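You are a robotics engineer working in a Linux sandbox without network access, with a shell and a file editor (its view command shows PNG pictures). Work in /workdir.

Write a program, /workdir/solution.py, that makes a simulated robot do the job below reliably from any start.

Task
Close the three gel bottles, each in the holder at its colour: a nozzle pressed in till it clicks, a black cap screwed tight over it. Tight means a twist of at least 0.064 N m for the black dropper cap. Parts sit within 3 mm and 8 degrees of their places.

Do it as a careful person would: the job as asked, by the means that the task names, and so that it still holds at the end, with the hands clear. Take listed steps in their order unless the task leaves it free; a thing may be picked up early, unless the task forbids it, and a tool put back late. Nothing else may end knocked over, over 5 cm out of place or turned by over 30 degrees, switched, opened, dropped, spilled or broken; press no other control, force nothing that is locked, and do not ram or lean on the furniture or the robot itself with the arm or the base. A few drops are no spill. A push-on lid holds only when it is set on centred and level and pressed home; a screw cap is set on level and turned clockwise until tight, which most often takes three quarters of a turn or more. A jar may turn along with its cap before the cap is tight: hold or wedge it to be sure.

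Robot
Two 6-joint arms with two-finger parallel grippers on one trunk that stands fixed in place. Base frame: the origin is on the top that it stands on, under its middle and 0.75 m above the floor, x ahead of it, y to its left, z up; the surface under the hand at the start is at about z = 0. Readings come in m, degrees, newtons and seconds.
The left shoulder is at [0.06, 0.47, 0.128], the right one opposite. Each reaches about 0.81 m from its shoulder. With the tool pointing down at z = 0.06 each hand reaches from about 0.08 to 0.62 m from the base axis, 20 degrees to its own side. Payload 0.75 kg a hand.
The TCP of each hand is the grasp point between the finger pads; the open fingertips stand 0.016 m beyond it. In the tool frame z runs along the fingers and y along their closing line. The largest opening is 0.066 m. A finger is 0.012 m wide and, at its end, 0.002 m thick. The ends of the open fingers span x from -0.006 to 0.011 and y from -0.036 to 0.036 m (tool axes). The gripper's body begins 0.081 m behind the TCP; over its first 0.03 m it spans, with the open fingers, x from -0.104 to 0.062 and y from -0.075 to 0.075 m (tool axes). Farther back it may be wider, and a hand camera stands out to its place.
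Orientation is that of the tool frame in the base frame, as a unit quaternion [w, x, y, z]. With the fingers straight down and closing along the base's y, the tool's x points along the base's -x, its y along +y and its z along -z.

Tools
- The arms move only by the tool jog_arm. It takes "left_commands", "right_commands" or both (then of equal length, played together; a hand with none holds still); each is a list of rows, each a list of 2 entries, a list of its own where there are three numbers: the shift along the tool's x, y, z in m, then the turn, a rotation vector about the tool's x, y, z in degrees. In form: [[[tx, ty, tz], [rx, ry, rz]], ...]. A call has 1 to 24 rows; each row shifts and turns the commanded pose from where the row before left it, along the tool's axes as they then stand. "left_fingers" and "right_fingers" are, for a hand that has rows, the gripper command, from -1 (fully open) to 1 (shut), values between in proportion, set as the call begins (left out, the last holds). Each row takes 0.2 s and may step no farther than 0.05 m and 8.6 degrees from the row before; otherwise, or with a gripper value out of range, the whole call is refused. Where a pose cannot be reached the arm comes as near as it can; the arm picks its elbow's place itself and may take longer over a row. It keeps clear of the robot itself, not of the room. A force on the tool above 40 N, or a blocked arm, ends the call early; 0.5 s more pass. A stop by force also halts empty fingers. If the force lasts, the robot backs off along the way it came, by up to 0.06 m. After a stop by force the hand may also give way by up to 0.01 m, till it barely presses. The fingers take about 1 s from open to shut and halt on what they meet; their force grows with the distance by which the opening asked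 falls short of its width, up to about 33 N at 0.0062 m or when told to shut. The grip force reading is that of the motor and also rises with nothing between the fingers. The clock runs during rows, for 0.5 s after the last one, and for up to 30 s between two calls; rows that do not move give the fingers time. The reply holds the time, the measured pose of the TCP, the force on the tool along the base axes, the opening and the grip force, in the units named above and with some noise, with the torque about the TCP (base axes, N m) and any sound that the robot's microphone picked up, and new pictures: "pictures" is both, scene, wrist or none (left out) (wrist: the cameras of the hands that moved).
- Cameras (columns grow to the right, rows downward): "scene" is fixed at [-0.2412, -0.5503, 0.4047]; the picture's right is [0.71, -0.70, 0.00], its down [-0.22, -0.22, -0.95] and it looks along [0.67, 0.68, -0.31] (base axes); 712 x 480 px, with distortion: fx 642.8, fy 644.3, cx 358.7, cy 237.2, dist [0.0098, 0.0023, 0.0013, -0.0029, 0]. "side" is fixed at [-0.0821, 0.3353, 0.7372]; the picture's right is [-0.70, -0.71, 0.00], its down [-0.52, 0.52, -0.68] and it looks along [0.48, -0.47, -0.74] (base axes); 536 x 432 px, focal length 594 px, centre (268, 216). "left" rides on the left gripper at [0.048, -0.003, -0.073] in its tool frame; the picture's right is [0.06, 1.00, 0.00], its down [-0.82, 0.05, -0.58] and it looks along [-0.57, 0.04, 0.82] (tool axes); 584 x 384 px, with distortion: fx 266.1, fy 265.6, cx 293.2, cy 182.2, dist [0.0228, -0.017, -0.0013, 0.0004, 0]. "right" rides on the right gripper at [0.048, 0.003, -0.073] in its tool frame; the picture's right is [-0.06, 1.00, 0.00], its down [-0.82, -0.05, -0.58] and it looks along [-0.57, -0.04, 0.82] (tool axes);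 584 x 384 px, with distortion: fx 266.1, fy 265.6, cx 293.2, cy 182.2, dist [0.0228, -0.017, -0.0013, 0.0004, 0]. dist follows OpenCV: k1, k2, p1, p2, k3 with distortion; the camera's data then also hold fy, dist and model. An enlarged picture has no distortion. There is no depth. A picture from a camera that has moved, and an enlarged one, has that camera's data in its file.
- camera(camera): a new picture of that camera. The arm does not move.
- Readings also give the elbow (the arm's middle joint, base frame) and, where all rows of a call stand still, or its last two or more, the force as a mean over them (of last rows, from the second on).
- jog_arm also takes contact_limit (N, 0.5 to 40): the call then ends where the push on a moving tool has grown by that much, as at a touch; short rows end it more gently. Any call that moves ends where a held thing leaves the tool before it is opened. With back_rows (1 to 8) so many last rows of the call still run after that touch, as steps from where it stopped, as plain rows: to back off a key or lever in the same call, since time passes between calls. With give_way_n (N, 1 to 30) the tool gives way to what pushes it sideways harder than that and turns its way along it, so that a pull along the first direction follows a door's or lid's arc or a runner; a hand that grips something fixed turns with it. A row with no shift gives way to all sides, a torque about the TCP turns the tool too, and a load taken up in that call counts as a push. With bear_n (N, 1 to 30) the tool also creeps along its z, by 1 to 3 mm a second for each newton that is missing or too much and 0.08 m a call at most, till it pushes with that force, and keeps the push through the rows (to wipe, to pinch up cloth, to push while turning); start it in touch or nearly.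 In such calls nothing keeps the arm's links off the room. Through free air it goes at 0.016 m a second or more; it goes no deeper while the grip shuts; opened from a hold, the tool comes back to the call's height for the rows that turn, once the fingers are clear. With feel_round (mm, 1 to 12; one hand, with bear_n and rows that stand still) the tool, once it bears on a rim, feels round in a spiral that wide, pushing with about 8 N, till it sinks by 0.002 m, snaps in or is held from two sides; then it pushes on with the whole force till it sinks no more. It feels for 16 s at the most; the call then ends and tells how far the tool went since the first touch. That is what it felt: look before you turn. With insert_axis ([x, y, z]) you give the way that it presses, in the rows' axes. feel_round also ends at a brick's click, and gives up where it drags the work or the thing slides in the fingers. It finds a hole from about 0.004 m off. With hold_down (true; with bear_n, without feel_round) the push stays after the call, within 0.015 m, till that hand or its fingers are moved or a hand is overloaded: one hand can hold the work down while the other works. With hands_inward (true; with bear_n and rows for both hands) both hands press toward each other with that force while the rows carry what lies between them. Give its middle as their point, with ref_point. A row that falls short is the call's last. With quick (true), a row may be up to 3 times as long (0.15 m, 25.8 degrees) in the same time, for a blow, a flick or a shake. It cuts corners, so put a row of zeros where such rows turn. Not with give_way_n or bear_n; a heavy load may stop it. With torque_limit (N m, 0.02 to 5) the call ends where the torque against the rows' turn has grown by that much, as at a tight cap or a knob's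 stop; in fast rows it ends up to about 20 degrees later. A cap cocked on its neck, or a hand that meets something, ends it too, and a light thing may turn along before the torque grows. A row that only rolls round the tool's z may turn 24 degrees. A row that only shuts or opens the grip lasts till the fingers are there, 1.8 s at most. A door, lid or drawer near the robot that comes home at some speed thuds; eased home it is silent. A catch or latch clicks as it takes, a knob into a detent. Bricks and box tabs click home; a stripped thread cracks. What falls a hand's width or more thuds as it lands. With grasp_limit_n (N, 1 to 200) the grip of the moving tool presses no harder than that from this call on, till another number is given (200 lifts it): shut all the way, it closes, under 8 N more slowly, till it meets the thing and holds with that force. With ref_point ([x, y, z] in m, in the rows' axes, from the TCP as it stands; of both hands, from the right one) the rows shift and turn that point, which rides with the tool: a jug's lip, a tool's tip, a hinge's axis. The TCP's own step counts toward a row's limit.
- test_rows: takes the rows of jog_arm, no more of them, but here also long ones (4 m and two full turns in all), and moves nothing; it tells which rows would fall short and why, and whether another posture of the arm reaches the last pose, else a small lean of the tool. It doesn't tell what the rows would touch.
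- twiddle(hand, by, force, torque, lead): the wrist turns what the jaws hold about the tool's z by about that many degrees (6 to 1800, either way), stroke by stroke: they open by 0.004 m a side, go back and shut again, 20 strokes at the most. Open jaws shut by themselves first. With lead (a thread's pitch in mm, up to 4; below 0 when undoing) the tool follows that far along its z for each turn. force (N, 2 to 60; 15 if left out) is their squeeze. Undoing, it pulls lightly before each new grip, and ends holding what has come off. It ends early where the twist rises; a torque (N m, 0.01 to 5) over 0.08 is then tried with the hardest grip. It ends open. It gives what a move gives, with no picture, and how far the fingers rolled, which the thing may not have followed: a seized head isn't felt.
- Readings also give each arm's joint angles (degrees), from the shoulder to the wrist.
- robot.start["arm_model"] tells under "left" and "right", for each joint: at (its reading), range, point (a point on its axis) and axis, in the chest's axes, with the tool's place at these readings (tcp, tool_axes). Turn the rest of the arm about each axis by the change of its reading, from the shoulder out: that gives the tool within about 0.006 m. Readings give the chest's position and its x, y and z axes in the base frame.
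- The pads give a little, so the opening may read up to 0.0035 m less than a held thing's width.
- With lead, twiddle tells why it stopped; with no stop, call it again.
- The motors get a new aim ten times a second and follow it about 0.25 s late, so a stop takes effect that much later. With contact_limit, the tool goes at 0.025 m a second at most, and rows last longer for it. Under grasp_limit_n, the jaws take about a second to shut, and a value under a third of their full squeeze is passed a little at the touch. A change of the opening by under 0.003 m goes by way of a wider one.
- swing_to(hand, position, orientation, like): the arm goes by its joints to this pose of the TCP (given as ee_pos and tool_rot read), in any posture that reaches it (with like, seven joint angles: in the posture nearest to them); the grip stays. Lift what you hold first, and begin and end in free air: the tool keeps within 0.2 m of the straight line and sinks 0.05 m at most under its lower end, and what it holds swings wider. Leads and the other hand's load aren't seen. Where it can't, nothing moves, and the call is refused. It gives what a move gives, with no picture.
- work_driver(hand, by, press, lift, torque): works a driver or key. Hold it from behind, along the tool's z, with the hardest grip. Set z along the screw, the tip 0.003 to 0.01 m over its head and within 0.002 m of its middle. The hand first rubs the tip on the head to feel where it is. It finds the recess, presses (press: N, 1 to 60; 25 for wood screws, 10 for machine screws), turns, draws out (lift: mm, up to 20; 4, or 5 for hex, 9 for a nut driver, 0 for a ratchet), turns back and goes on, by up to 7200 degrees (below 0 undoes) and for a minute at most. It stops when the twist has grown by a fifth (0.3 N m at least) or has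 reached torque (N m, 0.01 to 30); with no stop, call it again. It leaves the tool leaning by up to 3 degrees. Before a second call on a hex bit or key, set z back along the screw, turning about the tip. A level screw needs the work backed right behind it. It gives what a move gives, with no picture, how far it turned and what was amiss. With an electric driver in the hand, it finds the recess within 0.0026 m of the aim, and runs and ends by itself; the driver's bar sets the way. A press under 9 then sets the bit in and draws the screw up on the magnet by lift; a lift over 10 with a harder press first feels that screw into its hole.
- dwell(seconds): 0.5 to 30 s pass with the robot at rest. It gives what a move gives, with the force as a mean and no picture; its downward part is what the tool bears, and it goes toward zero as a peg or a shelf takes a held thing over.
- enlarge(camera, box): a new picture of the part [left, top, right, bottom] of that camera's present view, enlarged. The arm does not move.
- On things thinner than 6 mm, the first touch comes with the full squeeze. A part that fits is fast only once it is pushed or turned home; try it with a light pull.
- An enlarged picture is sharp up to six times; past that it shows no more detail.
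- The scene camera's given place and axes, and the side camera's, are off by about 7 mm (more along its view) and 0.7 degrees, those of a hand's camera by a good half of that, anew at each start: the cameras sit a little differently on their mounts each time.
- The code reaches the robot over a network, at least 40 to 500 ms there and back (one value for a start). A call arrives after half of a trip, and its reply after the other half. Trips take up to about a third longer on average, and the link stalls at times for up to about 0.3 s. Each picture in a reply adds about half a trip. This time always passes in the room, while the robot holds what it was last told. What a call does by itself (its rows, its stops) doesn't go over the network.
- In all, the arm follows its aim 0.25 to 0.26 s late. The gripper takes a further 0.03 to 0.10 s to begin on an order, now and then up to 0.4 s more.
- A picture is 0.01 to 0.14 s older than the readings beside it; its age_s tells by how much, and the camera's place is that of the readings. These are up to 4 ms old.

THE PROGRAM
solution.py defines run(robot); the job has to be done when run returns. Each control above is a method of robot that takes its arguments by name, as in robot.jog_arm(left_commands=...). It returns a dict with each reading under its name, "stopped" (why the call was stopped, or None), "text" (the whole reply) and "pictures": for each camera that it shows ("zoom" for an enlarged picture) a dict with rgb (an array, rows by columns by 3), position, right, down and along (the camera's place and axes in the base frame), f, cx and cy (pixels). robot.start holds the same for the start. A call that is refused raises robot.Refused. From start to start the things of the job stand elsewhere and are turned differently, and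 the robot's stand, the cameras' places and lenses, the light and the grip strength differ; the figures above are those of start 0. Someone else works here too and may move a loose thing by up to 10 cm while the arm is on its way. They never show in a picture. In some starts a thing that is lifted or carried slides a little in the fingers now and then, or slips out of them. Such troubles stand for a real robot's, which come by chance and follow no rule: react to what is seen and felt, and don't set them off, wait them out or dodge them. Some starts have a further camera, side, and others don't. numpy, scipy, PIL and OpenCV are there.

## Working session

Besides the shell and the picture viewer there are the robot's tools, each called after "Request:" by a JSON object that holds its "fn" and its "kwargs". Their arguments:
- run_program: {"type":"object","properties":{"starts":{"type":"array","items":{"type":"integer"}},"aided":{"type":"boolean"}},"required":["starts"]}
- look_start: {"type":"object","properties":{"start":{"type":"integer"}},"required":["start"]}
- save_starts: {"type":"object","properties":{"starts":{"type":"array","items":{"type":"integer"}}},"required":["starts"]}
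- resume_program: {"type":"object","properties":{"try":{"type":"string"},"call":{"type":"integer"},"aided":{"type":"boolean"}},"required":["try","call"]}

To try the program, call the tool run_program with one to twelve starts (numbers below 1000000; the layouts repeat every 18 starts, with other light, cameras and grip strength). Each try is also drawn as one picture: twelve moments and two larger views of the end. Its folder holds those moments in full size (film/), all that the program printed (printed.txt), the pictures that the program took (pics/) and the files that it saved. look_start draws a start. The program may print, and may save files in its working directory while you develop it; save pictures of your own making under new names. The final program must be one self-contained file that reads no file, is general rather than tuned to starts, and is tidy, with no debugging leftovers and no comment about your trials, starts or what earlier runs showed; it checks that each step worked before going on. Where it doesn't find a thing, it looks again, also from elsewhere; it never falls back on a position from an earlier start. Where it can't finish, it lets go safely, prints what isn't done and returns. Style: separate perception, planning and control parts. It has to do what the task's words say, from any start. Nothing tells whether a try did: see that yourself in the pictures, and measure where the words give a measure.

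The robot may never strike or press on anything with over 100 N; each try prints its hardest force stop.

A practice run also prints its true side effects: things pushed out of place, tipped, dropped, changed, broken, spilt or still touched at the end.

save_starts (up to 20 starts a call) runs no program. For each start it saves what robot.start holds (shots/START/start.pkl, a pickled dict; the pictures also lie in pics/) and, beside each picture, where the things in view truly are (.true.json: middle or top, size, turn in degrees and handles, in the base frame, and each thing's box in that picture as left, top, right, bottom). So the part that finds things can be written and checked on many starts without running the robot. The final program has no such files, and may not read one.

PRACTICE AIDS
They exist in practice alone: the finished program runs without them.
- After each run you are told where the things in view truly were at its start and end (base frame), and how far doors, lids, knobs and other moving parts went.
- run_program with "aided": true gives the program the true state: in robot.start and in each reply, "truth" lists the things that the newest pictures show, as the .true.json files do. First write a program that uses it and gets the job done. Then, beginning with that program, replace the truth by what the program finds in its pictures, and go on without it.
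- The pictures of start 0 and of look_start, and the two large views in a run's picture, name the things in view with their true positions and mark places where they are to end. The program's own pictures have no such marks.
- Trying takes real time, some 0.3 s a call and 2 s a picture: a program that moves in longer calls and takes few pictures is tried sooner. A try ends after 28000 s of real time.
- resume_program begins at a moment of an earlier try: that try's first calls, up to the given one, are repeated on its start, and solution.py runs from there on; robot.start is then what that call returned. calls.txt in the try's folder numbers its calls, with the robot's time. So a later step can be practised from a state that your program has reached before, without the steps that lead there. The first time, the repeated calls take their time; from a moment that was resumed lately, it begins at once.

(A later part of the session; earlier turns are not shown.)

View /workdir/dev/m.png

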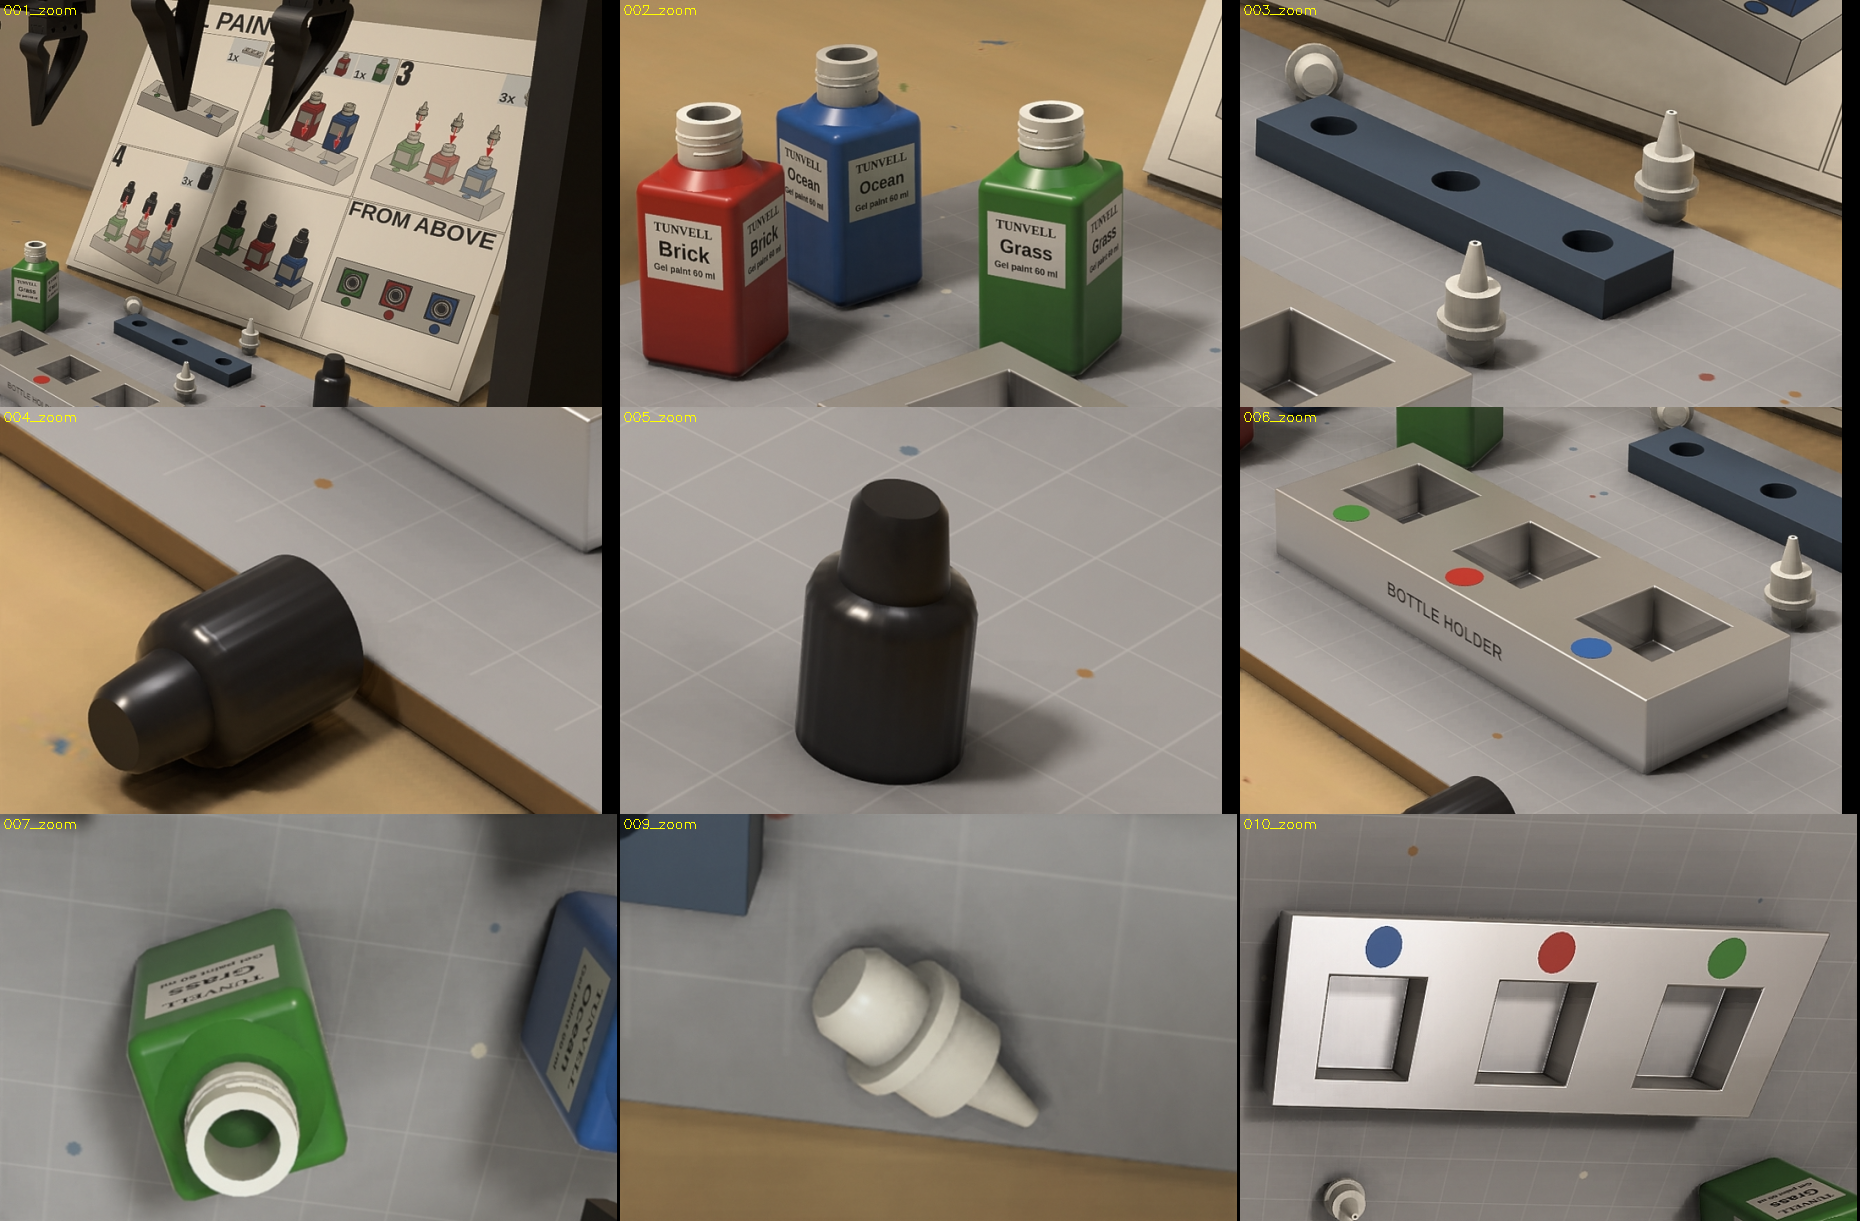

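Request:
{"fn": "save_starts", "kwargs": {"starts": [18,19,20,21,22,23,24,25,26,27,28,29,30,31,32,33,34,35,1000,54321]}}

```text
shots/18: start.pkl, pics/000_scene.true.json, pics/000_right.true.json, pics/000_left.true.json, pics/000_side.true.json
shots/19: start.pkl, pics/000_scene.true.json, pics/000_right.true.json, pics/000_left.true.json, pics/000_side.true.json
shots/20: start.pkl, pics/000_scene.true.json, pics/000_right.true.json, pics/000_left.true.json, pics/000_side.true.json
shots/21: start.pkl, pics/000_scene.true.json, pics/000_right.true.json, pics/000_left.true.json, pics/000_side.true.json
shots/22: start.pkl, pics/000_scene.true.json, pics/000_right.true.json, pics/000_left.true.json, pics/000_side.true.json
shots/23: start.pkl, pics/000_scene.true.json, pics/000_right.true.json, pics/000_left.true.json, pics/000_side.true.json
shots/24: start.pkl, pics/000_scene.true.json, pics/000_right.true.json, pics/000_left.true.json, pics/000_side.true.json
shots/25: start.pkl, pics/000_scene.true.json, pics/000_right.true.json, pics/000_left.true.json, pics/000_side.true.json
shots/26: start.pkl, pics/000_scene.true.json, pics/000_right.true.json, pics/000_left.true.json, pics/000_side.true.json
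shots/27: start.pkl, pics/000_scene.true.json, pics/000_right.true.json, pics/000_left.true.json, pics/000_side.true.json
shots/28: start.pkl, pics/000_scene.true.json, pics/000_right.true.json, pics/000_left.true.json, pics/000_side.true.json
shots/29: start.pkl, pics/000_scene.true.json, pics/000_right.true.json, pics/000_left.true.json, pics/000_side.true.json
shots/30: start.pkl, pics/000_scene.true.json, pics/000_right.true.json, pics/000_left.true.json, pics/000_side.true.json
shots/31: start.pkl, pics/000_scene.true.json, pics/000_right.true.json, pics/000_left.true.json, pics/000_side.true.json
shots/32: start.pkl, pics/000_scene.true.json, pics/000_right.true.json, pics/000_left.true.json, pics/000_side.true.json
shots/33: start.pkl, pics/000_scene.true.json, pics/000_right.true.json, pics/000_left.true.json, pics/000_side.true.json
shots/34: start.pkl, pics/000_scene.true.json, pics/000_right.true.json, pics/000_left.true.json, pics/000_side.true.json
shots/35: start.pkl, pics/000_scene.true.json, pics/000_right.true.json, pics/000_left.true.json, pics/000_side.true.json
shots/1000: start.pkl, pics/000_scene.true.json, pics/000_right.true.json, pics/000_left.true.json, pics/000_side.true.json
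shots/54321: start.pkl, pics/000_scene.true.json, pics/000_right.true.json, pics/000_left.true.json, pics/000_side.true.json
```

```bash
cd /workdir; cat > dev/lay2.py <<'E'
import json,glob,pickle,numpy as np,cv2,os
def things(s):
    th={}
    for f in sorted(glob.glob(f'shots/{s}/pics/*.true.json')):
        for t in json.load(open(f))['things']:
            if 'size' in t: th[(t['name'],tuple(t['centre']))]=(t['yaw'],t['tilt'])
    return th
for s in sorted(map(int,os.listdir('shots'))):
    st=pickle.load(open(f'shots/{s}/start.pkl','rb'))
    a,b=things(s),things(s%18)
    p=st['pictures']
    print(s,s%18,len(a),'same' if a==b else set(a.items())^set(b.items()),[(c,p[c]['rgb'].shape[:2],round(p[c]['f']),int(p[c]['rgb'].mean())) for c in p],p['scene']['position'].round(2), p['left']['dist'][:2])
E
python3 dev/lay2.py | cut -c1-330
```

```text
0 0 12 same [('scene', (480, 712), 643, 105), ('right', (384, 584), 266, 116), ('left', (384, 584), 266, 93), ('side', (432, 536), 594, 101)] [-0.24 -0.55  0.4 ] [ 0.0228 -0.017 ]
1 1 12 same [('scene', (480, 712), 643, 116), ('right', (384, 584), 266, 122), ('left', (384, 584), 266, 96), ('side', (432, 536), 594, 122)] [-0.32 -0.52  0.41] [ 0.0228 -0.017 ]
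2 2 12 same [('scene', (480, 712), 643, 110), ('right', (384, 584), 266, 105), ('left', (384, 584), 266, 101), ('side', (432, 536), 508, 108)] [-0.63 -0.73  0.54] [ 0.0228 -0.017 ]
3 3 12 same [('scene', (480, 712), 643, 152), ('right', (384, 584), 266, 124), ('left', (384, 584), 266, 135), ('side', (432, 536), 594, 137)] [-0.37  0.59  0.46] [ 0.0228 -0.017 ]
4 4 12 same [('scene', (480, 712), 643, 122), ('right', (384, 584), 266, 126), ('left', (384, 584), 266, 136), ('side', (432, 536), 594, 124)] [-0.2  -0.6   0.35] [ 0.0228 -0.017 ]
5 5 12 same [('scene', (480, 712), 643, 98), ('right', (384, 584), 266, 117), ('left', (384, 584), 266, 107), ('side', (432, 536), 594, 118)] [-0.33 -0.57  0.43] [ 0.0228 -0.017 ]
6 6 12 same [('scene', (480, 712), 643, 167), ('right', (384, 584), 266, 126), ('left', (384, 584), 266, 137), ('side', (432, 536), 594, 129)] [-0.39 -0.55  0.32] [ 0.0228 -0.017 ]
7 7 12 same [('scene', (480, 712), 643, 119), ('right', (384, 584), 266, 112), ('left', (384, 584), 266, 136), ('side', (432, 536), 420, 130)] [-0.2   1.14  0.69] [ 0.0228 -0.017 ]
8 8 12 same [('scene', (480, 712), 643, 100), ('right', (384, 584), 266, 114), ('left', (384, 584), 266, 90), ('side', (432, 536), 594, 116)] [-0.17 -0.58  0.39] [ 0.0228 -0.017 ]
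9 9 12 same [('scene', (480, 712), 643, 112), ('right', (384, 584), 266, 125), ('left', (384, 584), 266, 112), ('side', (432, 536), 594, 121)] [-0.28 -0.55  0.53] [ 0.0228 -0.017 ]
10 10 12 same [('scene', (480, 712), 643, 142), ('right', (384, 584), 266, 121), ('left', (384, 584), 266, 129), ('side', (432, 536), 594, 163)] [-0.35 -0.56  0.49] [ 0.0228 -0.017 ]
11 11 12 same [('scene', (480, 712), 643, 121), ('right', (384, 584), 266, 110), ('left', (384, 584), 266, 111), ('side', (432, 536), 590, 121)] [-0.35 -0.5   0.41] [ 0.0228 -0.017 ]
12 12 12 same [('scene', (480, 712), 643, 117), ('right', (384, 584), 266, 112), ('left', (384, 584), 266, 100), ('side', (432, 536), 594, 105)] [-0.3   0.66  0.41] [ 0.0228 -0.017 ]
13 13 12 same [('scene', (480, 712), 643, 130), ('right', (384, 584), 266, 124), ('left', (384, 584), 266, 127), ('side', (432, 536), 542, 128)] [-0.39  0.62  0.38] [ 0.0228 -0.017 ]
14 14 12 same [('scene', (480, 712), 643, 138), ('right', (384, 584), 266, 142), ('left', (384, 584), 266, 123), ('side', (432, 536), 577, 132)] [-0.37 -0.53  0.44] [ 0.0228 -0.017 ]
15 15 12 same [('scene', (480, 712), 643, 121), ('right', (384, 584), 266, 116), ('left', (384, 584), 266, 119), ('side', (432, 536), 594, 118)] [-0.26 -0.61  0.47] [ 0.0228 -0.017 ]
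16 16 12 same [('scene', (480, 712), 643, 111), ('right', (384, 584), 266, 118), ('left', (384, 584), 266, 114), ('side', (432, 536), 534, 115)] [0.08 0.72 0.35] [ 0.0228 -0.017 ]
17 17 12 same [('scene', (480, 712), 643, 126), ('right', (384, 584), 266, 114), ('left', (384, 584), 266, 145), ('side', (432, 536), 526, 137)] [-0.25  0.61  0.48] [ 0.0228 -0.017 ]
18 0 12 same [('scene', (480, 712), 643, 124), ('right', (384, 584), 266, 133), ('left', (384, 584), 266, 137), ('side', (432, 536), 594, 128)] [ 0.1  -0.77  0.32] [ 0.0228 -0.017 ]
19 1 12 {(('grey project board', (0.31, 0.023, 0.011)), (-92.0, 0)), (('green gel bottle', (0.345, 0.221, 0.047)), (177.0, 0)), (('green gel bottle', (0.345, 0.22, 0.047)), (177.0, 0)), (('grey project board', (0.31, 0.024, 0.011)), (-92.0, 0))} [('scene', (480, 712), 643, 100), ('right', (384, 584), 266, 121), ('left', (384, 58
20 2 12 same [('scene', (480, 712), 643, 128), ('right', (384, 584), 266, 113), ('left', (384, 584), 266, 111), ('side', (432, 536), 594, 116)] [-0.36 -0.54  0.32] [ 0.0228 -0.017 ]
21 3 12 {(('leaflet', (0.52, 0.019, 0.133)), (-89.0, 0)), (('leaflet', (0.52, 0.018, 0.133)), (-90.0, 0))} [('scene', (480, 712), 643, 116), ('right', (384, 584), 266, 108), ('left', (384, 584), 266, 119), ('side', (432, 536), 594, 127)] [-0.29 -0.63  0.47] [ 0.0228 -0.017 ]
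22 4 12 {(('green gel bottle', (0.39, 0.193, 0.047)), (22.0, 0)), (('green gel bottle', (0.391, 0.193, 0.047)), (22.0, 0))} [('scene', (480, 712), 643, 131), ('right', (384, 584), 266, 130), ('left', (384, 584), 266, 135), ('side', (432, 536), 594, 119)] [-0.39 -0.46  0.32] [ 0.0228 -0.017 ]
23 5 12 same [('scene', (480, 712), 643, 116), ('right', (384, 584), 266, 110), ('left', (384, 584), 266, 129), ('side', (432, 536), 581, 130)] [-0.31 -0.57  0.46] [ 0.0228 -0.017 ]
24 6 12 same [('scene', (480, 712), 643, 129), ('right', (384, 584), 266, 106), ('left', (384, 584), 266, 141), ('side', (432, 536), 594, 140)] [-0.31  0.53  0.44] [ 0.0228 -0.017 ]
25 7 12 same [('scene', (480, 712), 643, 136), ('right', (384, 584), 266, 110), ('left', (384, 584), 266, 133), ('side', (432, 536), 594, 146)] [-0.22 -0.47  0.32] [ 0.0228 -0.017 ]
26 8 12 same [('scene', (480, 712), 643, 108), ('right', (384, 584), 266, 118), ('left', (384, 584), 266, 121), ('side', (432, 536), 557, 122)] [-0.27  0.57  0.47] [ 0.0228 -0.017 ]
27 9 12 same [('scene', (480, 712), 643, 108), ('right', (384, 584), 266, 106), ('left', (384, 584), 266, 118), ('side', (432, 536), 594, 118)] [-0.42 -0.92  0.49] [ 0.0228 -0.017 ]
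28 10 12 same [('scene', (480, 712), 643, 124), ('right', (384, 584), 266, 136), ('left', (384, 584), 266, 119), ('side', (432, 536), 594, 134)] [-0.6  -0.81  0.54] [ 0.0228 -0.017 ]
29 11 12 {(('black dropper cap', (0.279, -0.18, 0.031)), (87.0, 0)), (('blue gel bottle', (0.295, 0.203, 0.047)), (135.0, 0)), (('black dropper cap', (0.279, -0.181, 0.031)), (87.0, 0)), (('blue gel bottle', (0.295, 0.202, 0.047)), (135.0, 0)), (('grey project board', (0.307, -0.003, 0.011)), (-90.0, 0)), (('grey project board',
30 12 12 same [('scene', (480, 712), 643, 111), ('right', (384, 584), 266, 127), ('left', (384, 584), 266, 128), ('side', (432, 536), 594, 133)] [-0.35  0.57  0.5 ] [ 0.0228 -0.017 ]
31 13 12 same [('scene', (480, 712), 643, 109), ('right', (384, 584), 266, 101), ('left', (384, 584), 266, 107), ('side', (432, 536), 594, 136)] [-0.4  -0.57  0.4 ] [ 0.0228 -0.017 ]
32 14 12 {(('leaflet', (0.525, -0.037, 0.133)), (-92.0, 0)), (('leaflet', (0.525, -0.038, 0.133)), (-92.0, 0))} [('scene', (480, 712), 643, 115), ('right', (384, 584), 266, 111), ('left', (384, 584), 266, 122), ('side', (432, 536), 594, 126)] [-0.3  -0.6   0.41] [ 0.0228 -0.017 ]
33 15 12 {(('dropper nozzle', (0.368, 0.02, 0.025)), (-57.0, 0)), (('leaflet', (0.525, -0.002, 0.133)), (-89.0, 0)), (('dropper nozzle', (0.368, 0.019, 0.025)), (-57.0, 0)), (('dropper nozzle', (0.326, -0.088, 0.025)), (90.0, 0)), (('leaflet', (0.525, -0.001, 0.133)), (-89.0, 0)), (('dropper nozzle', (0.326, -0.089, 0.025)), (90
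34 16 12 same [('scene', (480, 712), 643, 125), ('right', (384, 584), 266, 98), ('left', (384, 584), 266, 114), ('side', (432, 536), 594, 119)] [-0.14  0.99  0.52] [ 0.0228 -0.017 ]
35 17 12 same [('scene', (480, 712), 643, 116), ('right', (384, 584), 266, 126), ('left', (384, 584), 266, 114), ('side', (432, 536), 594, 123)] [-0.28 -0.56  0.47] [ 0.0228 -0.017 ]
1000 10 12 same [('scene', (480, 712), 643, 94), ('right', (384, 584), 266, 103), ('left', (384, 584), 266, 118), ('side', (432, 536), 594, 100)] [-0.25  0.69  0.42] [ 0.0228 -0.017 ]
54321 15 12 same [('scene', (480, 712), 643, 118), ('right', (384, 584), 266, 114), ('left', (384, 584), 266, 105), ('side', (432, 536), 594, 129)] [-0.28 -0.57  0.51] [ 0.0228 -0.017 ]
```

```bash
cd /workdir; cat > dev/lib0.py <<'E'
import numpy as np, pickle, time
from scipy.spatial.transform import Rotation as Rot
def rv(v): return Rot.from_rotvec(v).as_matrix()
def lg(R): return Rot.from_matrix(R).as_rotvec()
def q2R(q): return Rot.from_quat([q[1],q[2],q[3],q[0]]).as_matrix()
DOWN=np.diag([-1.,1,-1])
def Rz(d): return rv([0,0,np.radians(d)])
def Ry(d): return rv([0,np.radians(d),0])
def Rx(d): return rv([np.radians(d),0,0])
class Log:
    def __init__(s,robot): s.robot=robot; s.rows=[('start',{},robot.start)]; s.last=robot.start
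    def __call__(s,name,tag=None,**kw):
        r=getattr(s.robot,name)(**kw)
        s.rows.append((name,dict(kw,tag=tag),r))
        if 'clock' in r: s.last=r
        return r
    def save(s): pickle.dump(s.rows,open('log.pkl','wb'))
class Arm:
    def __init__(s,log,side):
        s.log=log; s.side=side; s.R,s.p=s.read()
    def read(s):
        r=s.log.last
        return q2R(r[s.side+'_tool_rot']),np.array(r[s.side+'_ee_pos'])
    def rows(s,R,p,step=0.03,astep=7):
        w=lg(s.R.T@R); d=p-s.p
        n=int(max(1,np.ceil(np.linalg.norm(d)/step),np.ceil(np.degrees(np.linalg.norm(w))/astep)))
        out=[]
        for i in range(n):
            Ri=s.R@rv(w*i/n)
            out.append([(Ri.T@d/n).tolist(),np.degrees(w/n).tolist()])
        return out
    def go(s,R,p,step=0.03,astep=7,hold=0,tag=None,**kw):
        p=np.array(p,float)
        rows=s.rows(R,p,step,astep)+[[[0,0,0],[0,0,0]]]*hold
        while rows:
            k=dict(kw)
            if len(rows)>24: k.pop('pictures',None)
            r=s.log('jog_arm',tag=(tag,R,p),**{s.side+'_commands':rows[:24]},**k); rows=rows[24:]
            if r['stopped']: print('STOP',r['stopped']); s.R,s.p=s.read(); return r
        s.R,s.p=R,p
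        return r
    def err(s):
        R,p=s.read()
        return np.round((p-s.p)*1000,1),np.round(np.degrees(lg(R@s.R.T)),2)
E
cat > solution.py <<'E'
import sys; sys.path.insert(0,'/workdir/dev')
from lib0 import *
def run(robot):
    log=Log(robot); t0=time.time()
    A={s:Arm(log,s) for s in ('left','right')}
    h=[t for t in robot.start['truth'] if t['name']=='bottle holder'][0]
    c=np.array(h['centre']); c[2]=0.035
    rng=np.random.default_rng(1)
    for s,sg in (('left',1),('right',-1)):
        A[s].go(DOWN,[0.25,0.33*sg,0.25]); print(s,A[s].err())
    for s,sg in (('left',1),('right',-1)):
        a=A[s]
        for i in range(3):
            a.go(a.R,a.p); print('zero',a.err())
        for d in ([1,0,0],[0,1,0],[0,0,1]):
            for k in [1]*6+[-1]*6:
                if s=='left':
                    r=a.go(a.R,a.p+0.002*k*np.array(d)); print(d,k,a.read()[1],a.err(),r[s+'_force'])
        for i in range(16):
            yaw=rng.uniform(-100,100) if i%4 else rng.uniform(-170,170)
            yaw=np.clip(yaw,*((-170,100) if s=='right' else (-100,170)))*0+np.clip(yaw,-100,100)
            tilt=rng.uniform(-10,35); roll=rng.uniform(-12,12)
            R=Rz(yaw)@DOWN@Ry(tilt)@Rx(roll)
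            ax=R@np.array([-0.57,0,0.82]); dist=rng.uniform(0.2,0.26)
            ax2=R@np.array([-0.57+0.33*0.82,0,0.82+0.33*0.58]); ax2/=np.linalg.norm(ax2)
            cam=c-ax2*dist
            p=cam-R@np.array([0.048,0,-0.073])
            p[2]=max(p[2],0.13)
            if np.hypot(p[0],p[1])<0.13: continue
            r=a.go(R,p,hold=2,pictures='wrist',tag='cal'); print(i,round(yaw),round(tilt),round(roll),p.round(3),a.err(),r[s+'_force'],r[s+'_joint angles'])
        a.go(DOWN,[0.25,0.33*sg,0.25])
    log.save(); print(time.time()-t0)
E
```

```text
(no output)
```

Request:
{"fn": "run_program", "kwargs": {"starts": [0,4,17], "aided": true}}

```text
start 0: the program ran to its end; ended at 159 s after 81 calls; force stops 0; side effects: none; picture: runs/004_start0/film.png
truly, at the start (base frame, m): bottle holder middle [0.302, -0.047, 0.022], turned -96.0 degrees; green gel bottle middle [0.389, 0.071, 0.047], turned 20.0 degrees; red gel bottle middle [0.318, 0.141, 0.047], turned -158.0 degrees; blue gel bottle middle [0.381, 0.151, 0.047], turned -96.0 degrees; dropper nozzle middle [0.471, 0.026, 0.016], turned 146.0 degrees; dropper nozzle middle [0.474, -0.1, 0.025], turned 145.0 degrees; dropper nozzle middle [0.37, -0.111, 0.025], turned -101.0 degrees; black dropper cap middle [0.186, -0.125, 0.012], turned 88.0 degrees; black dropper cap middle [0.309, -0.248, 0.031], turned 177.0 degrees; black dropper cap middle [0.439, -0.197, 0.031], turned -1.0 degrees; grey project board middle [0.351, -0.052, 0.011], turned -96.0 degrees; leaflet middle [0.62, -0.05, 0.133], turned -90.0 degrees
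truly, at the end (base frame, m): bottle holder middle [0.302, -0.047, 0.022], turned -96.0 degrees; green gel bottle middle [0.389, 0.071, 0.047], turned 20.0 degrees; red gel bottle middle [0.318, 0.141, 0.047], turned -158.0 degrees; blue gel bottle middle [0.381, 0.151, 0.047], turned -96.0 degrees; dropper nozzle middle [0.471, 0.026, 0.016], turned 146.0 degrees; dropper nozzle middle [0.474, -0.1, 0.025], turned 145.0 degrees; dropper nozzle middle [0.37, -0.111, 0.025], turned -101.0 degrees; black dropper cap middle [0.186, -0.125, 0.012], turned 88.0 degrees; black dropper cap middle [0.309, -0.248, 0.031], turned 177.0 degrees; black dropper cap middle [0.439, -0.197, 0.031], turned -1.0 degrees; blue painting t-shirt middle [0.372, -0.727, 0.044]; grey project board middle [0.351, -0.052, 0.011], turned -96.0 degrees; leaflet middle [0.62, -0.05, 0.133], turned -90.0 degrees
-0.11]))
0 100 3 -7 [ 0.322 -0.056  0.19 ] (array([ 0.3, -1.1,  0.5]), array([-0.25,  0.12, -0.32])) [-7.3, -11.0, -5.2] [56.3, 33.9, 0.0, 47.4, 3.2, 105.6, -42.6]
1 61 33 -8 [ 0.352 -0.     0.165] (array([-21.5, -42.9,  21.2]), array([23.55, -5.51, 29.3 ])) [-2.6, -4.0, -0.2] [56.8, 51.6, 0.0, 16.1, 2.5, 125.0, -32.2]
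2 79 9 2 [ 0.299 -0.037  0.155] (array([  1.2, -55.1,  -9.5]), array([22.28, -4.7 , 28.94])) [5.5, 7.9, 0.7] [55.3, 9.6, 0.0, 94.9, 5.8, 61.3, -54.5]
3 35 31 8 [0.344 0.01  0.191] (array([-26.6, -59.5,  18.9]), array([23.26, -5.18, 29.25])) [-7.8, -12.8, -6.9] [58.0, 42.2, 0.0, 29.2, 1.5, 119.2, -9.4]
4 55 1 6 [ 0.284 -0.047  0.165] (array([  8.9, -64.9, -15.7]), array([22.7 , -4.55, 29.09])) [4.5, 6.3, 1.6] [53.1, 2.6, 0.0, 104.8, 10.5, 53.1, -34.7]
5 66 -7 8 [ 0.275 -0.065  0.16 ] (array([ 18.9, -62. , -22.3]), array([22.83, -4.59, 29.1 ])) [4.9, 6.1, -0.1] [48.4, -2.2, 0.0, 116.2, 23.6, 40.8, -59.8]
6 -25 4 5 [ 0.304 -0.037  0.164] (array([ -1.4, -58.9,  -4.7]), array([22.77, -5.19, 29.62])) [-5.4, -5.8, -2.7] [50.3, 10.5, 0.0, 91.7, 16.4, 67.6, 39.4]
7 -21 -10 -6 [ 0.26  -0.046  0.173] (array([ 12.2, -79.3, -18.7]), array([22.68, -4.62, 28.88])) [4.8, 6.0, -0.7] [52.9, -6.0, 0.0, 116.9, 17.0, 41.5, 35.7]
8 -100 18 -3 [ 0.289 -0.076  0.194] (array([ 21.4, -68.6, -22.1]), array([23.24, -5.13, 29.44])) [-2.7, -0.7, 0.4] [36.0, -2.1, 0.0, 113.7, 45.8, 54.6, 83.0]
9 31 9 9 [ 0.295 -0.024  0.189] (array([ -4.9, -77. ,  -6.1]), array([22.87, -4.49, 29.  ])) [-2.2, -3.7, -2.2] [56.0, 8.6, 0.0, 88.2, 4.7, 73.6, -5.3]
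10 62 5 1 [ 0.3   -0.046  0.166] (array([  6.1, -56.6, -12.7]), array([22.88, -4.71, 28.82])) [4.3, 6.8, 0.7] [51.3, 8.3, 0.0, 95.7, 12.3, 62.6, -44.2]
11 99 1 -6 [ 0.316 -0.053  0.157] (array([  5.2, -47.4,  -8. ]), array([23.2 , -5.08, 28.97])) [-5.4, -5.6, -3.0] [47.6, 12.0, 0.0, 91.8, 17.9, 66.1, -87.7]
12 -82 24 5 [ 0.318 -0.087  0.154] (array([ 24.3, -34.8, -24.4]), array([23.26, -4.45, 29.19])) [7.3, 4.6, -0.9] [32.9, 16.8, 0.0, 98.0, 48.0, 69.9, 61.5]
13 -25 9 4 [ 0.312 -0.04   0.18 ] (array([  1.9, -61.3, -15.5]), array([22.5 , -3.58, 28.34])) [1.4, 0.8, -3.0] [46.6, 13.6, 0.0, 86.7, 20.8, 75.1, 35.9]
14 17 28 5 [ 0.347 -0.019  0.165] (array([-12.1, -41.9,  10.1]), array([22.95, -4.93, 28.53])) [-9.1, -11.9, -4.8] [51.5, 37.8, 0.0, 44.8, 11.9, 107.9, 3.3]
15 -10 7 -9 [ 0.301 -0.068  0.164] (array([ 17.7, -51.2, -21.7]), array([22.85, -4.19, 28.91])) [7.2, 6.2, 0.5] [40.6, 9.3, 0.0, 100.5, 33.5, 63.2, 6.7]
168.08412051200867

start 4: the program ran to its end; ended at 157 s after 81 calls; force stops 0; side effects: painting shirt is still touched; picture: runs/004_start4/film.png
truly, at the start (base frame, m): bottle holder middle [0.265, 0.096, 0.022], turned -90.0 degrees; green gel bottle middle [0.391, 0.193, 0.047], turned 22.0 degrees; red gel bottle middle [0.144, 0.143, 0.038], turned 110.0 degrees; blue gel bottle middle [0.31, 0.28, 0.047], turned -127.0 degrees; dropper nozzle middle [0.394, 0.145, 0.028], turned -90.0 degrees; dropper nozzle middle [0.347, 0.114, 0.025], turned -154.0 degrees; dropper nozzle middle [0.475, 0.024, 0.01], turned -102.0 degrees; black dropper cap middle [0.206, -0.065, 0.031], turned 117.0 degrees; black dropper cap middle [0.29, -0.125, 0.031], turned 163.0 degrees; black dropper cap middle [0.347, -0.047,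 0.031], turned -113.0 degrees; grey project board middle [0.314, 0.096, 0.011], turned -90.0 degrees; leaflet middle [0.583, 0.092, 0.133], turned -90.0 degrees
truly, at the end (base frame, m): bottle holder middle [0.265, 0.096, 0.022], turned -90.0 degrees; green gel bottle middle [0.391, 0.193, 0.047], turned 22.0 degrees; red gel bottle middle [0.144, 0.143, 0.038], turned 110.0 degrees; blue gel bottle middle [0.31, 0.28, 0.047], turned -127.0 degrees; dropper nozzle middle [0.394, 0.145, 0.028], turned -90.0 degrees; dropper nozzle middle [0.347, 0.114, 0.025], turned -154.0 degrees; dropper nozzle middle [0.475, 0.024, 0.01], turned -102.0 degrees; black dropper cap middle [0.206, -0.065, 0.031], turned 117.0 degrees; black dropper cap middle [0.29, -0.125, 0.031], turned 163.0 degrees; black dropper cap middle [0.347, -0.047, 0.031], turned -113.0 degrees; blue painting t-shirt middle [0.322, -0.58, 0.043]; grey project board middle [0.314, 0.096, 0.011], turned -90.0 degrees
([ -6.5, -79.7,  13. ]), array([ -0.33,  -1.72, -19.2 ])) [-1.6, -3.6, -0.5] [63.8, 50.6, 0.0, 13.8, 4.6, 119.9, -14.6]
1 61 33 -8 [0.315 0.143 0.165] (array([ -36.5, -135.5,   38.2]), array([ 27.71, -13.08,  19.87])) [-1.1, -1.7, 1.0] [63.8, 51.0, 0.0, 12.9, 4.6, 120.3, -14.1]
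2 79 9 2 [0.262 0.106 0.155] (array([ -17.2, -138.8,   -0.8]), array([ 26.49, -12.15,  19.56])) [4.6, 8.7, 0.7] [68.3, 9.8, 0.0, 94.5, -3.8, 53.7, -27.8]
3 35 31 8 [0.307 0.153 0.191] (array([ -43.7, -152.4,   35.7]), array([ 27.41, -12.92,  19.85])) [-6.0, -11.4, -5.1] [65.7, 41.5, 0.0, 26.5, 2.6, 114.5, 8.8]
4 55 1 6 [0.247 0.096 0.165] (array([ -12.6, -147. ,   -8.7]), array([ 26.71, -12.46,  19.62])) [2.9, 8.5, 0.1] [69.0, 2.7, 0.0, 105.5, -5.1, 43.3, -1.2]
5 66 -7 8 [0.238 0.078 0.16 ] (array([  -5.1, -142.8,  -17.6]), array([ 26.51, -12.66,  19.78])) [2.4, 6.9, -1.0] [67.8, -2.4, 0.0, 118.3, -4.4, 25.9, -13.3]
6 -25 4 5 [0.267 0.106 0.164] (array([ -21.1, -144.3,    7.8]), array([ 27.16, -13.05,  20.17])) [-4.2, -7.3, -2.6] [63.3, 7.3, 0.0, 95.1, 9.8, 54.3, 62.5]
7 -21 -10 -6 [0.223 0.097 0.173] (array([ -11.7, -157.1,  -15.3]), array([ 26.61, -12.56,  19.41])) [2.9, 6.8, 0.1] [72.9, -3.9, 0.0, 116.7, -13.6, 30.4, 84.8]
8 -100 18 -3 [0.252 0.067 0.194] (array([  -7.8, -153.4,  -20.9]), array([ 27.25, -12.27,  20.07])) [4.8, 6.2, 0.2] [55.1, -8.1, 0.0, 123.2, 46.4, 28.3, 99.2]
9 31 9 9 [0.258 0.119 0.189] (array([ -26.4, -162.1,    6.5]), array([ 27.41, -12.72,  19.26])) [-2.3, -6.4, -2.7] [69.2, 7.8, 0.0, 88.3, -2.6, 65.7, 19.8]
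10 62 5 1 [0.263 0.097 0.166] (array([ -16.4, -142.6,   -4.9]), array([ 26.56, -12.36,  19.77])) [3.0, 7.3, -1.0] [65.2, 6.5, 0.0, 98.2, 3.0, 51.5, -18.1]
11 99 1 -6 [0.279 0.09  0.157] (array([ -13.8, -135.6,    4.9]), array([ 27.38, -12.9 ,  19.51])) [-3.3, -6.0, -1.6] [60.2, 7.9, 0.0, 96.5, 12.1, 52.5, -65.4]
12 -82 24 5 [0.281 0.056 0.154] (array([  -0.2, -124.7,  -13.9]), array([ 27.23, -12.16,  19.79])) [4.2, 4.8, -2.4] [45.3, 7.4, 0.0, 111.5, 58.2, 47.7, 64.7]
13 -25 9 4 [0.275 0.103 0.18 ] (array([ -20.4, -149.4,    2.5]), array([ 27.28, -12.57,  19.26])) [-2.3, -4.1, -2.7] [59.2, 7.3, 0.0, 93.3, 16.8, 59.0, 55.6]
14 17 28 5 [0.31  0.124 0.165] (array([ -28. , -135.6,   27.3]), array([ 27.53, -13.07,  19.17])) [-5.7, -10.7, -4.7] [59.1, 31.0, 0.0, 52.7, 12.9, 95.1, 18.8]
15 -10 7 -9 [0.264 0.075 0.164] (array([  -6.5, -137.4,  -12.2]), array([ 26.84, -12.02,  19.67])) [4.0, 5.8, 0.2] [55.0, 2.9, 0.0, 109.0, 32.3, 42.5, 23.9]
171.06237173080444

start 17: the program ran to its end; ended at 160 s after 81 calls; force stops 0; side effects: none; picture: runs/004_start17/film.png
truly, at the start (base frame, m): bottle holder middle [0.26, 0.013, 0.022], turned -91.0 degrees; green gel bottle middle [0.415, 0.175, 0.047], turned 147.0 degrees; red gel bottle middle [0.197, 0.143, 0.047], turned -90.0 degrees; blue gel bottle middle [0.323, 0.217, 0.047], turned -91.0 degrees; dropper nozzle middle [0.435, 0.105, 0.025], turned 91.0 degrees; dropper nozzle middle [0.437, 0.04, 0.025], turned -166.0 degrees; dropper nozzle middle [0.334, -0.042, 0.025], turned -175.0 degrees; black dropper cap middle [0.107, -0.094, 0.022], turned -45.0 degrees; black dropper cap middle [0.304, -0.193, 0.031], turned -91.0 degrees; black dropper cap middle [0.336, -0.121, 0.031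], turned -158.0 degrees; grey project board middle [0.309, 0.012, 0.011], turned -91.0 degrees; leaflet middle [0.565, -0.046, 0.133], turned -91.0 degrees
truly, at the end (base frame, m): bottle holder middle [0.26, 0.013, 0.022], turned -91.0 degrees; green gel bottle middle [0.415, 0.175, 0.047], turned 147.0 degrees; red gel bottle middle [0.197, 0.143, 0.047], turned -90.0 degrees; blue gel bottle middle [0.323, 0.217, 0.047], turned -91.0 degrees; dropper nozzle middle [0.435, 0.105, 0.025], turned 91.0 degrees; dropper nozzle middle [0.437, 0.04, 0.025], turned -166.0 degrees; dropper nozzle middle [0.334, -0.042, 0.025], turned -175.0 degrees; black dropper cap middle [0.107, -0.094, 0.022], turned -45.0 degrees; black dropper cap middle [0.304, -0.193, 0.031], turned -91.0 degrees; black dropper cap middle [0.336, -0.121, 0.031], turned -158.0 degrees; leaflet middle [0.565, -0.046, 0.133], turned -91.0 degrees; blue painting t-shirt middle [0.322, -0.677, 0.044]; grey project board middle [0.309, 0.012, 0.011], turned -91.0 degrees
  0.4,  1. ]), array([ 0.34, -0.11, -0.34]))
0 100 3 -7 [0.28  0.004 0.19 ] (array([-1. ,  0.2,  2.2]), array([-0.06, -0.19, -0.32])) [-6.0, -11.3, -3.4] [63.7, 48.4, 0.0, 20.6, 4.2, 117.2, -34.1]
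1 61 33 -8 [0.31  0.06  0.165] (array([-30.5, -55.5,  23.9]), array([29.68, -6.47, 37.87])) [-2.0, -4.2, 0.5] [63.7, 52.3, 0.0, 13.5, 4.3, 121.2, -33.4]
2 79 9 2 [0.257 0.023 0.155] (array([  1.6, -65.3,  -8.5]), array([29.39, -6.1 , 38.17])) [4.8, 8.5, 1.1] [61.5, 10.4, 0.0, 95.2, 10.4, 54.2, -59.9]
3 35 31 8 [0.302 0.07  0.191] (array([-32.5, -77.3,  24.4]), array([29.89, -6.76, 38.17])) [-6.2, -12.8, -6.3] [64.6, 39.6, 0.0, 32.2, 2.9, 112.2, -11.6]
4 55 1 6 [0.242 0.013 0.165] (array([ 12.6, -75.8, -16.7]), array([29.53, -6.25, 38.38])) [4.7, 8.0, 0.1] [59.3, 3.9, 0.0, 105.5, 16.8, 45.4, -42.1]
5 66 -7 8 [ 0.233 -0.005  0.16 ] (array([ 24.3, -71.3, -25.6]), array([30.01, -6.22, 38.2 ])) [5.4, 7.3, 0.7] [54.7, 0.6, 0.0, 116.7, 36.3, 34.0, -73.6]
6 -25 4 5 [0.262 0.023 0.164] (array([  1.4, -70.8,  -3.3]), array([29.79, -6.63, 38.47])) [-5.1, -7.1, -2.1] [56.4, 11.3, 0.0, 91.9, 21.5, 61.5, 33.0]
7 -21 -10 -6 [0.218 0.014 0.173] (array([ 19.5, -94. , -22.3]), array([29.77, -6.  , 37.99])) [5.1, 7.8, -0.4] [58.3, -3.5, 0.0, 117.8, 28.8, 34.1, 22.5]
8 -100 18 -3 [ 0.247 -0.016  0.194] (array([ 29.8, -80.4, -27.3]), array([30.01, -6.96, 38.23])) [-5.1, -3.4, 0.0] [42.4, 1.2, 0.0, 114.2, 56.1, 51.5, 70.8]
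9 31 9 9 [0.253 0.036 0.189] (array([ -1.3, -92.1,  -8.8]), array([29.59, -6.1 , 37.55])) [0.8, 0.5, -1.6] [62.0, 8.7, 0.0, 89.8, 7.9, 65.8, -9.3]
10 62 5 1 [0.258 0.014 0.166] (array([  8.9, -68.3,  -7.8]), array([30.13, -6.58, 37.9 ])) [0.9, 2.6, 2.1] [57.4, 8.6, 0.0, 96.2, 17.5, 55.9, -50.7]
11 99 1 -6 [0.274 0.007 0.157] (array([  6.4, -55.7,  -6.2]), array([30.01, -6.65, 37.57])) [-4.7, -6.1, -2.0] [54.2, 13.0, 0.0, 91.6, 22.9, 60.5, -93.3]
12 -82 24 5 [ 0.276 -0.027  0.154] (array([ 29.4, -38.1, -26.2]), array([29.69, -5.84, 38.35])) [8.0, 6.3, -0.5] [40.3, 20.5, 0.0, 95.1, 53.7, 68.8, 54.3]
13 -25 9 4 [0.27 0.02 0.18] (array([  4.3, -72.1, -15.1]), array([29.17, -5.11, 37.21])) [0.8, 0.1, -3.5] [53.1, 14.5, 0.0, 86.6, 25.2, 69.7, 30.2]
14 17 28 5 [0.305 0.041 0.165] (array([-16.8, -51.9,  16. ]), array([30.08, -6.57, 37.22])) [-7.4, -13.0, -5.2] [58.2, 37.4, 0.0, 44.1, 14.1, 102.7, 0.4]
15 -10 7 -9 [ 0.259 -0.008  0.164] (array([ 22.9, -59.2, -22.6]), array([29.69, -6.  , 37.77])) [7.3, 6.7, -0.4] [47.2, 11.5, 0.0, 100.0, 40.4, 58.8, -1.7]
170.86493349075317
```

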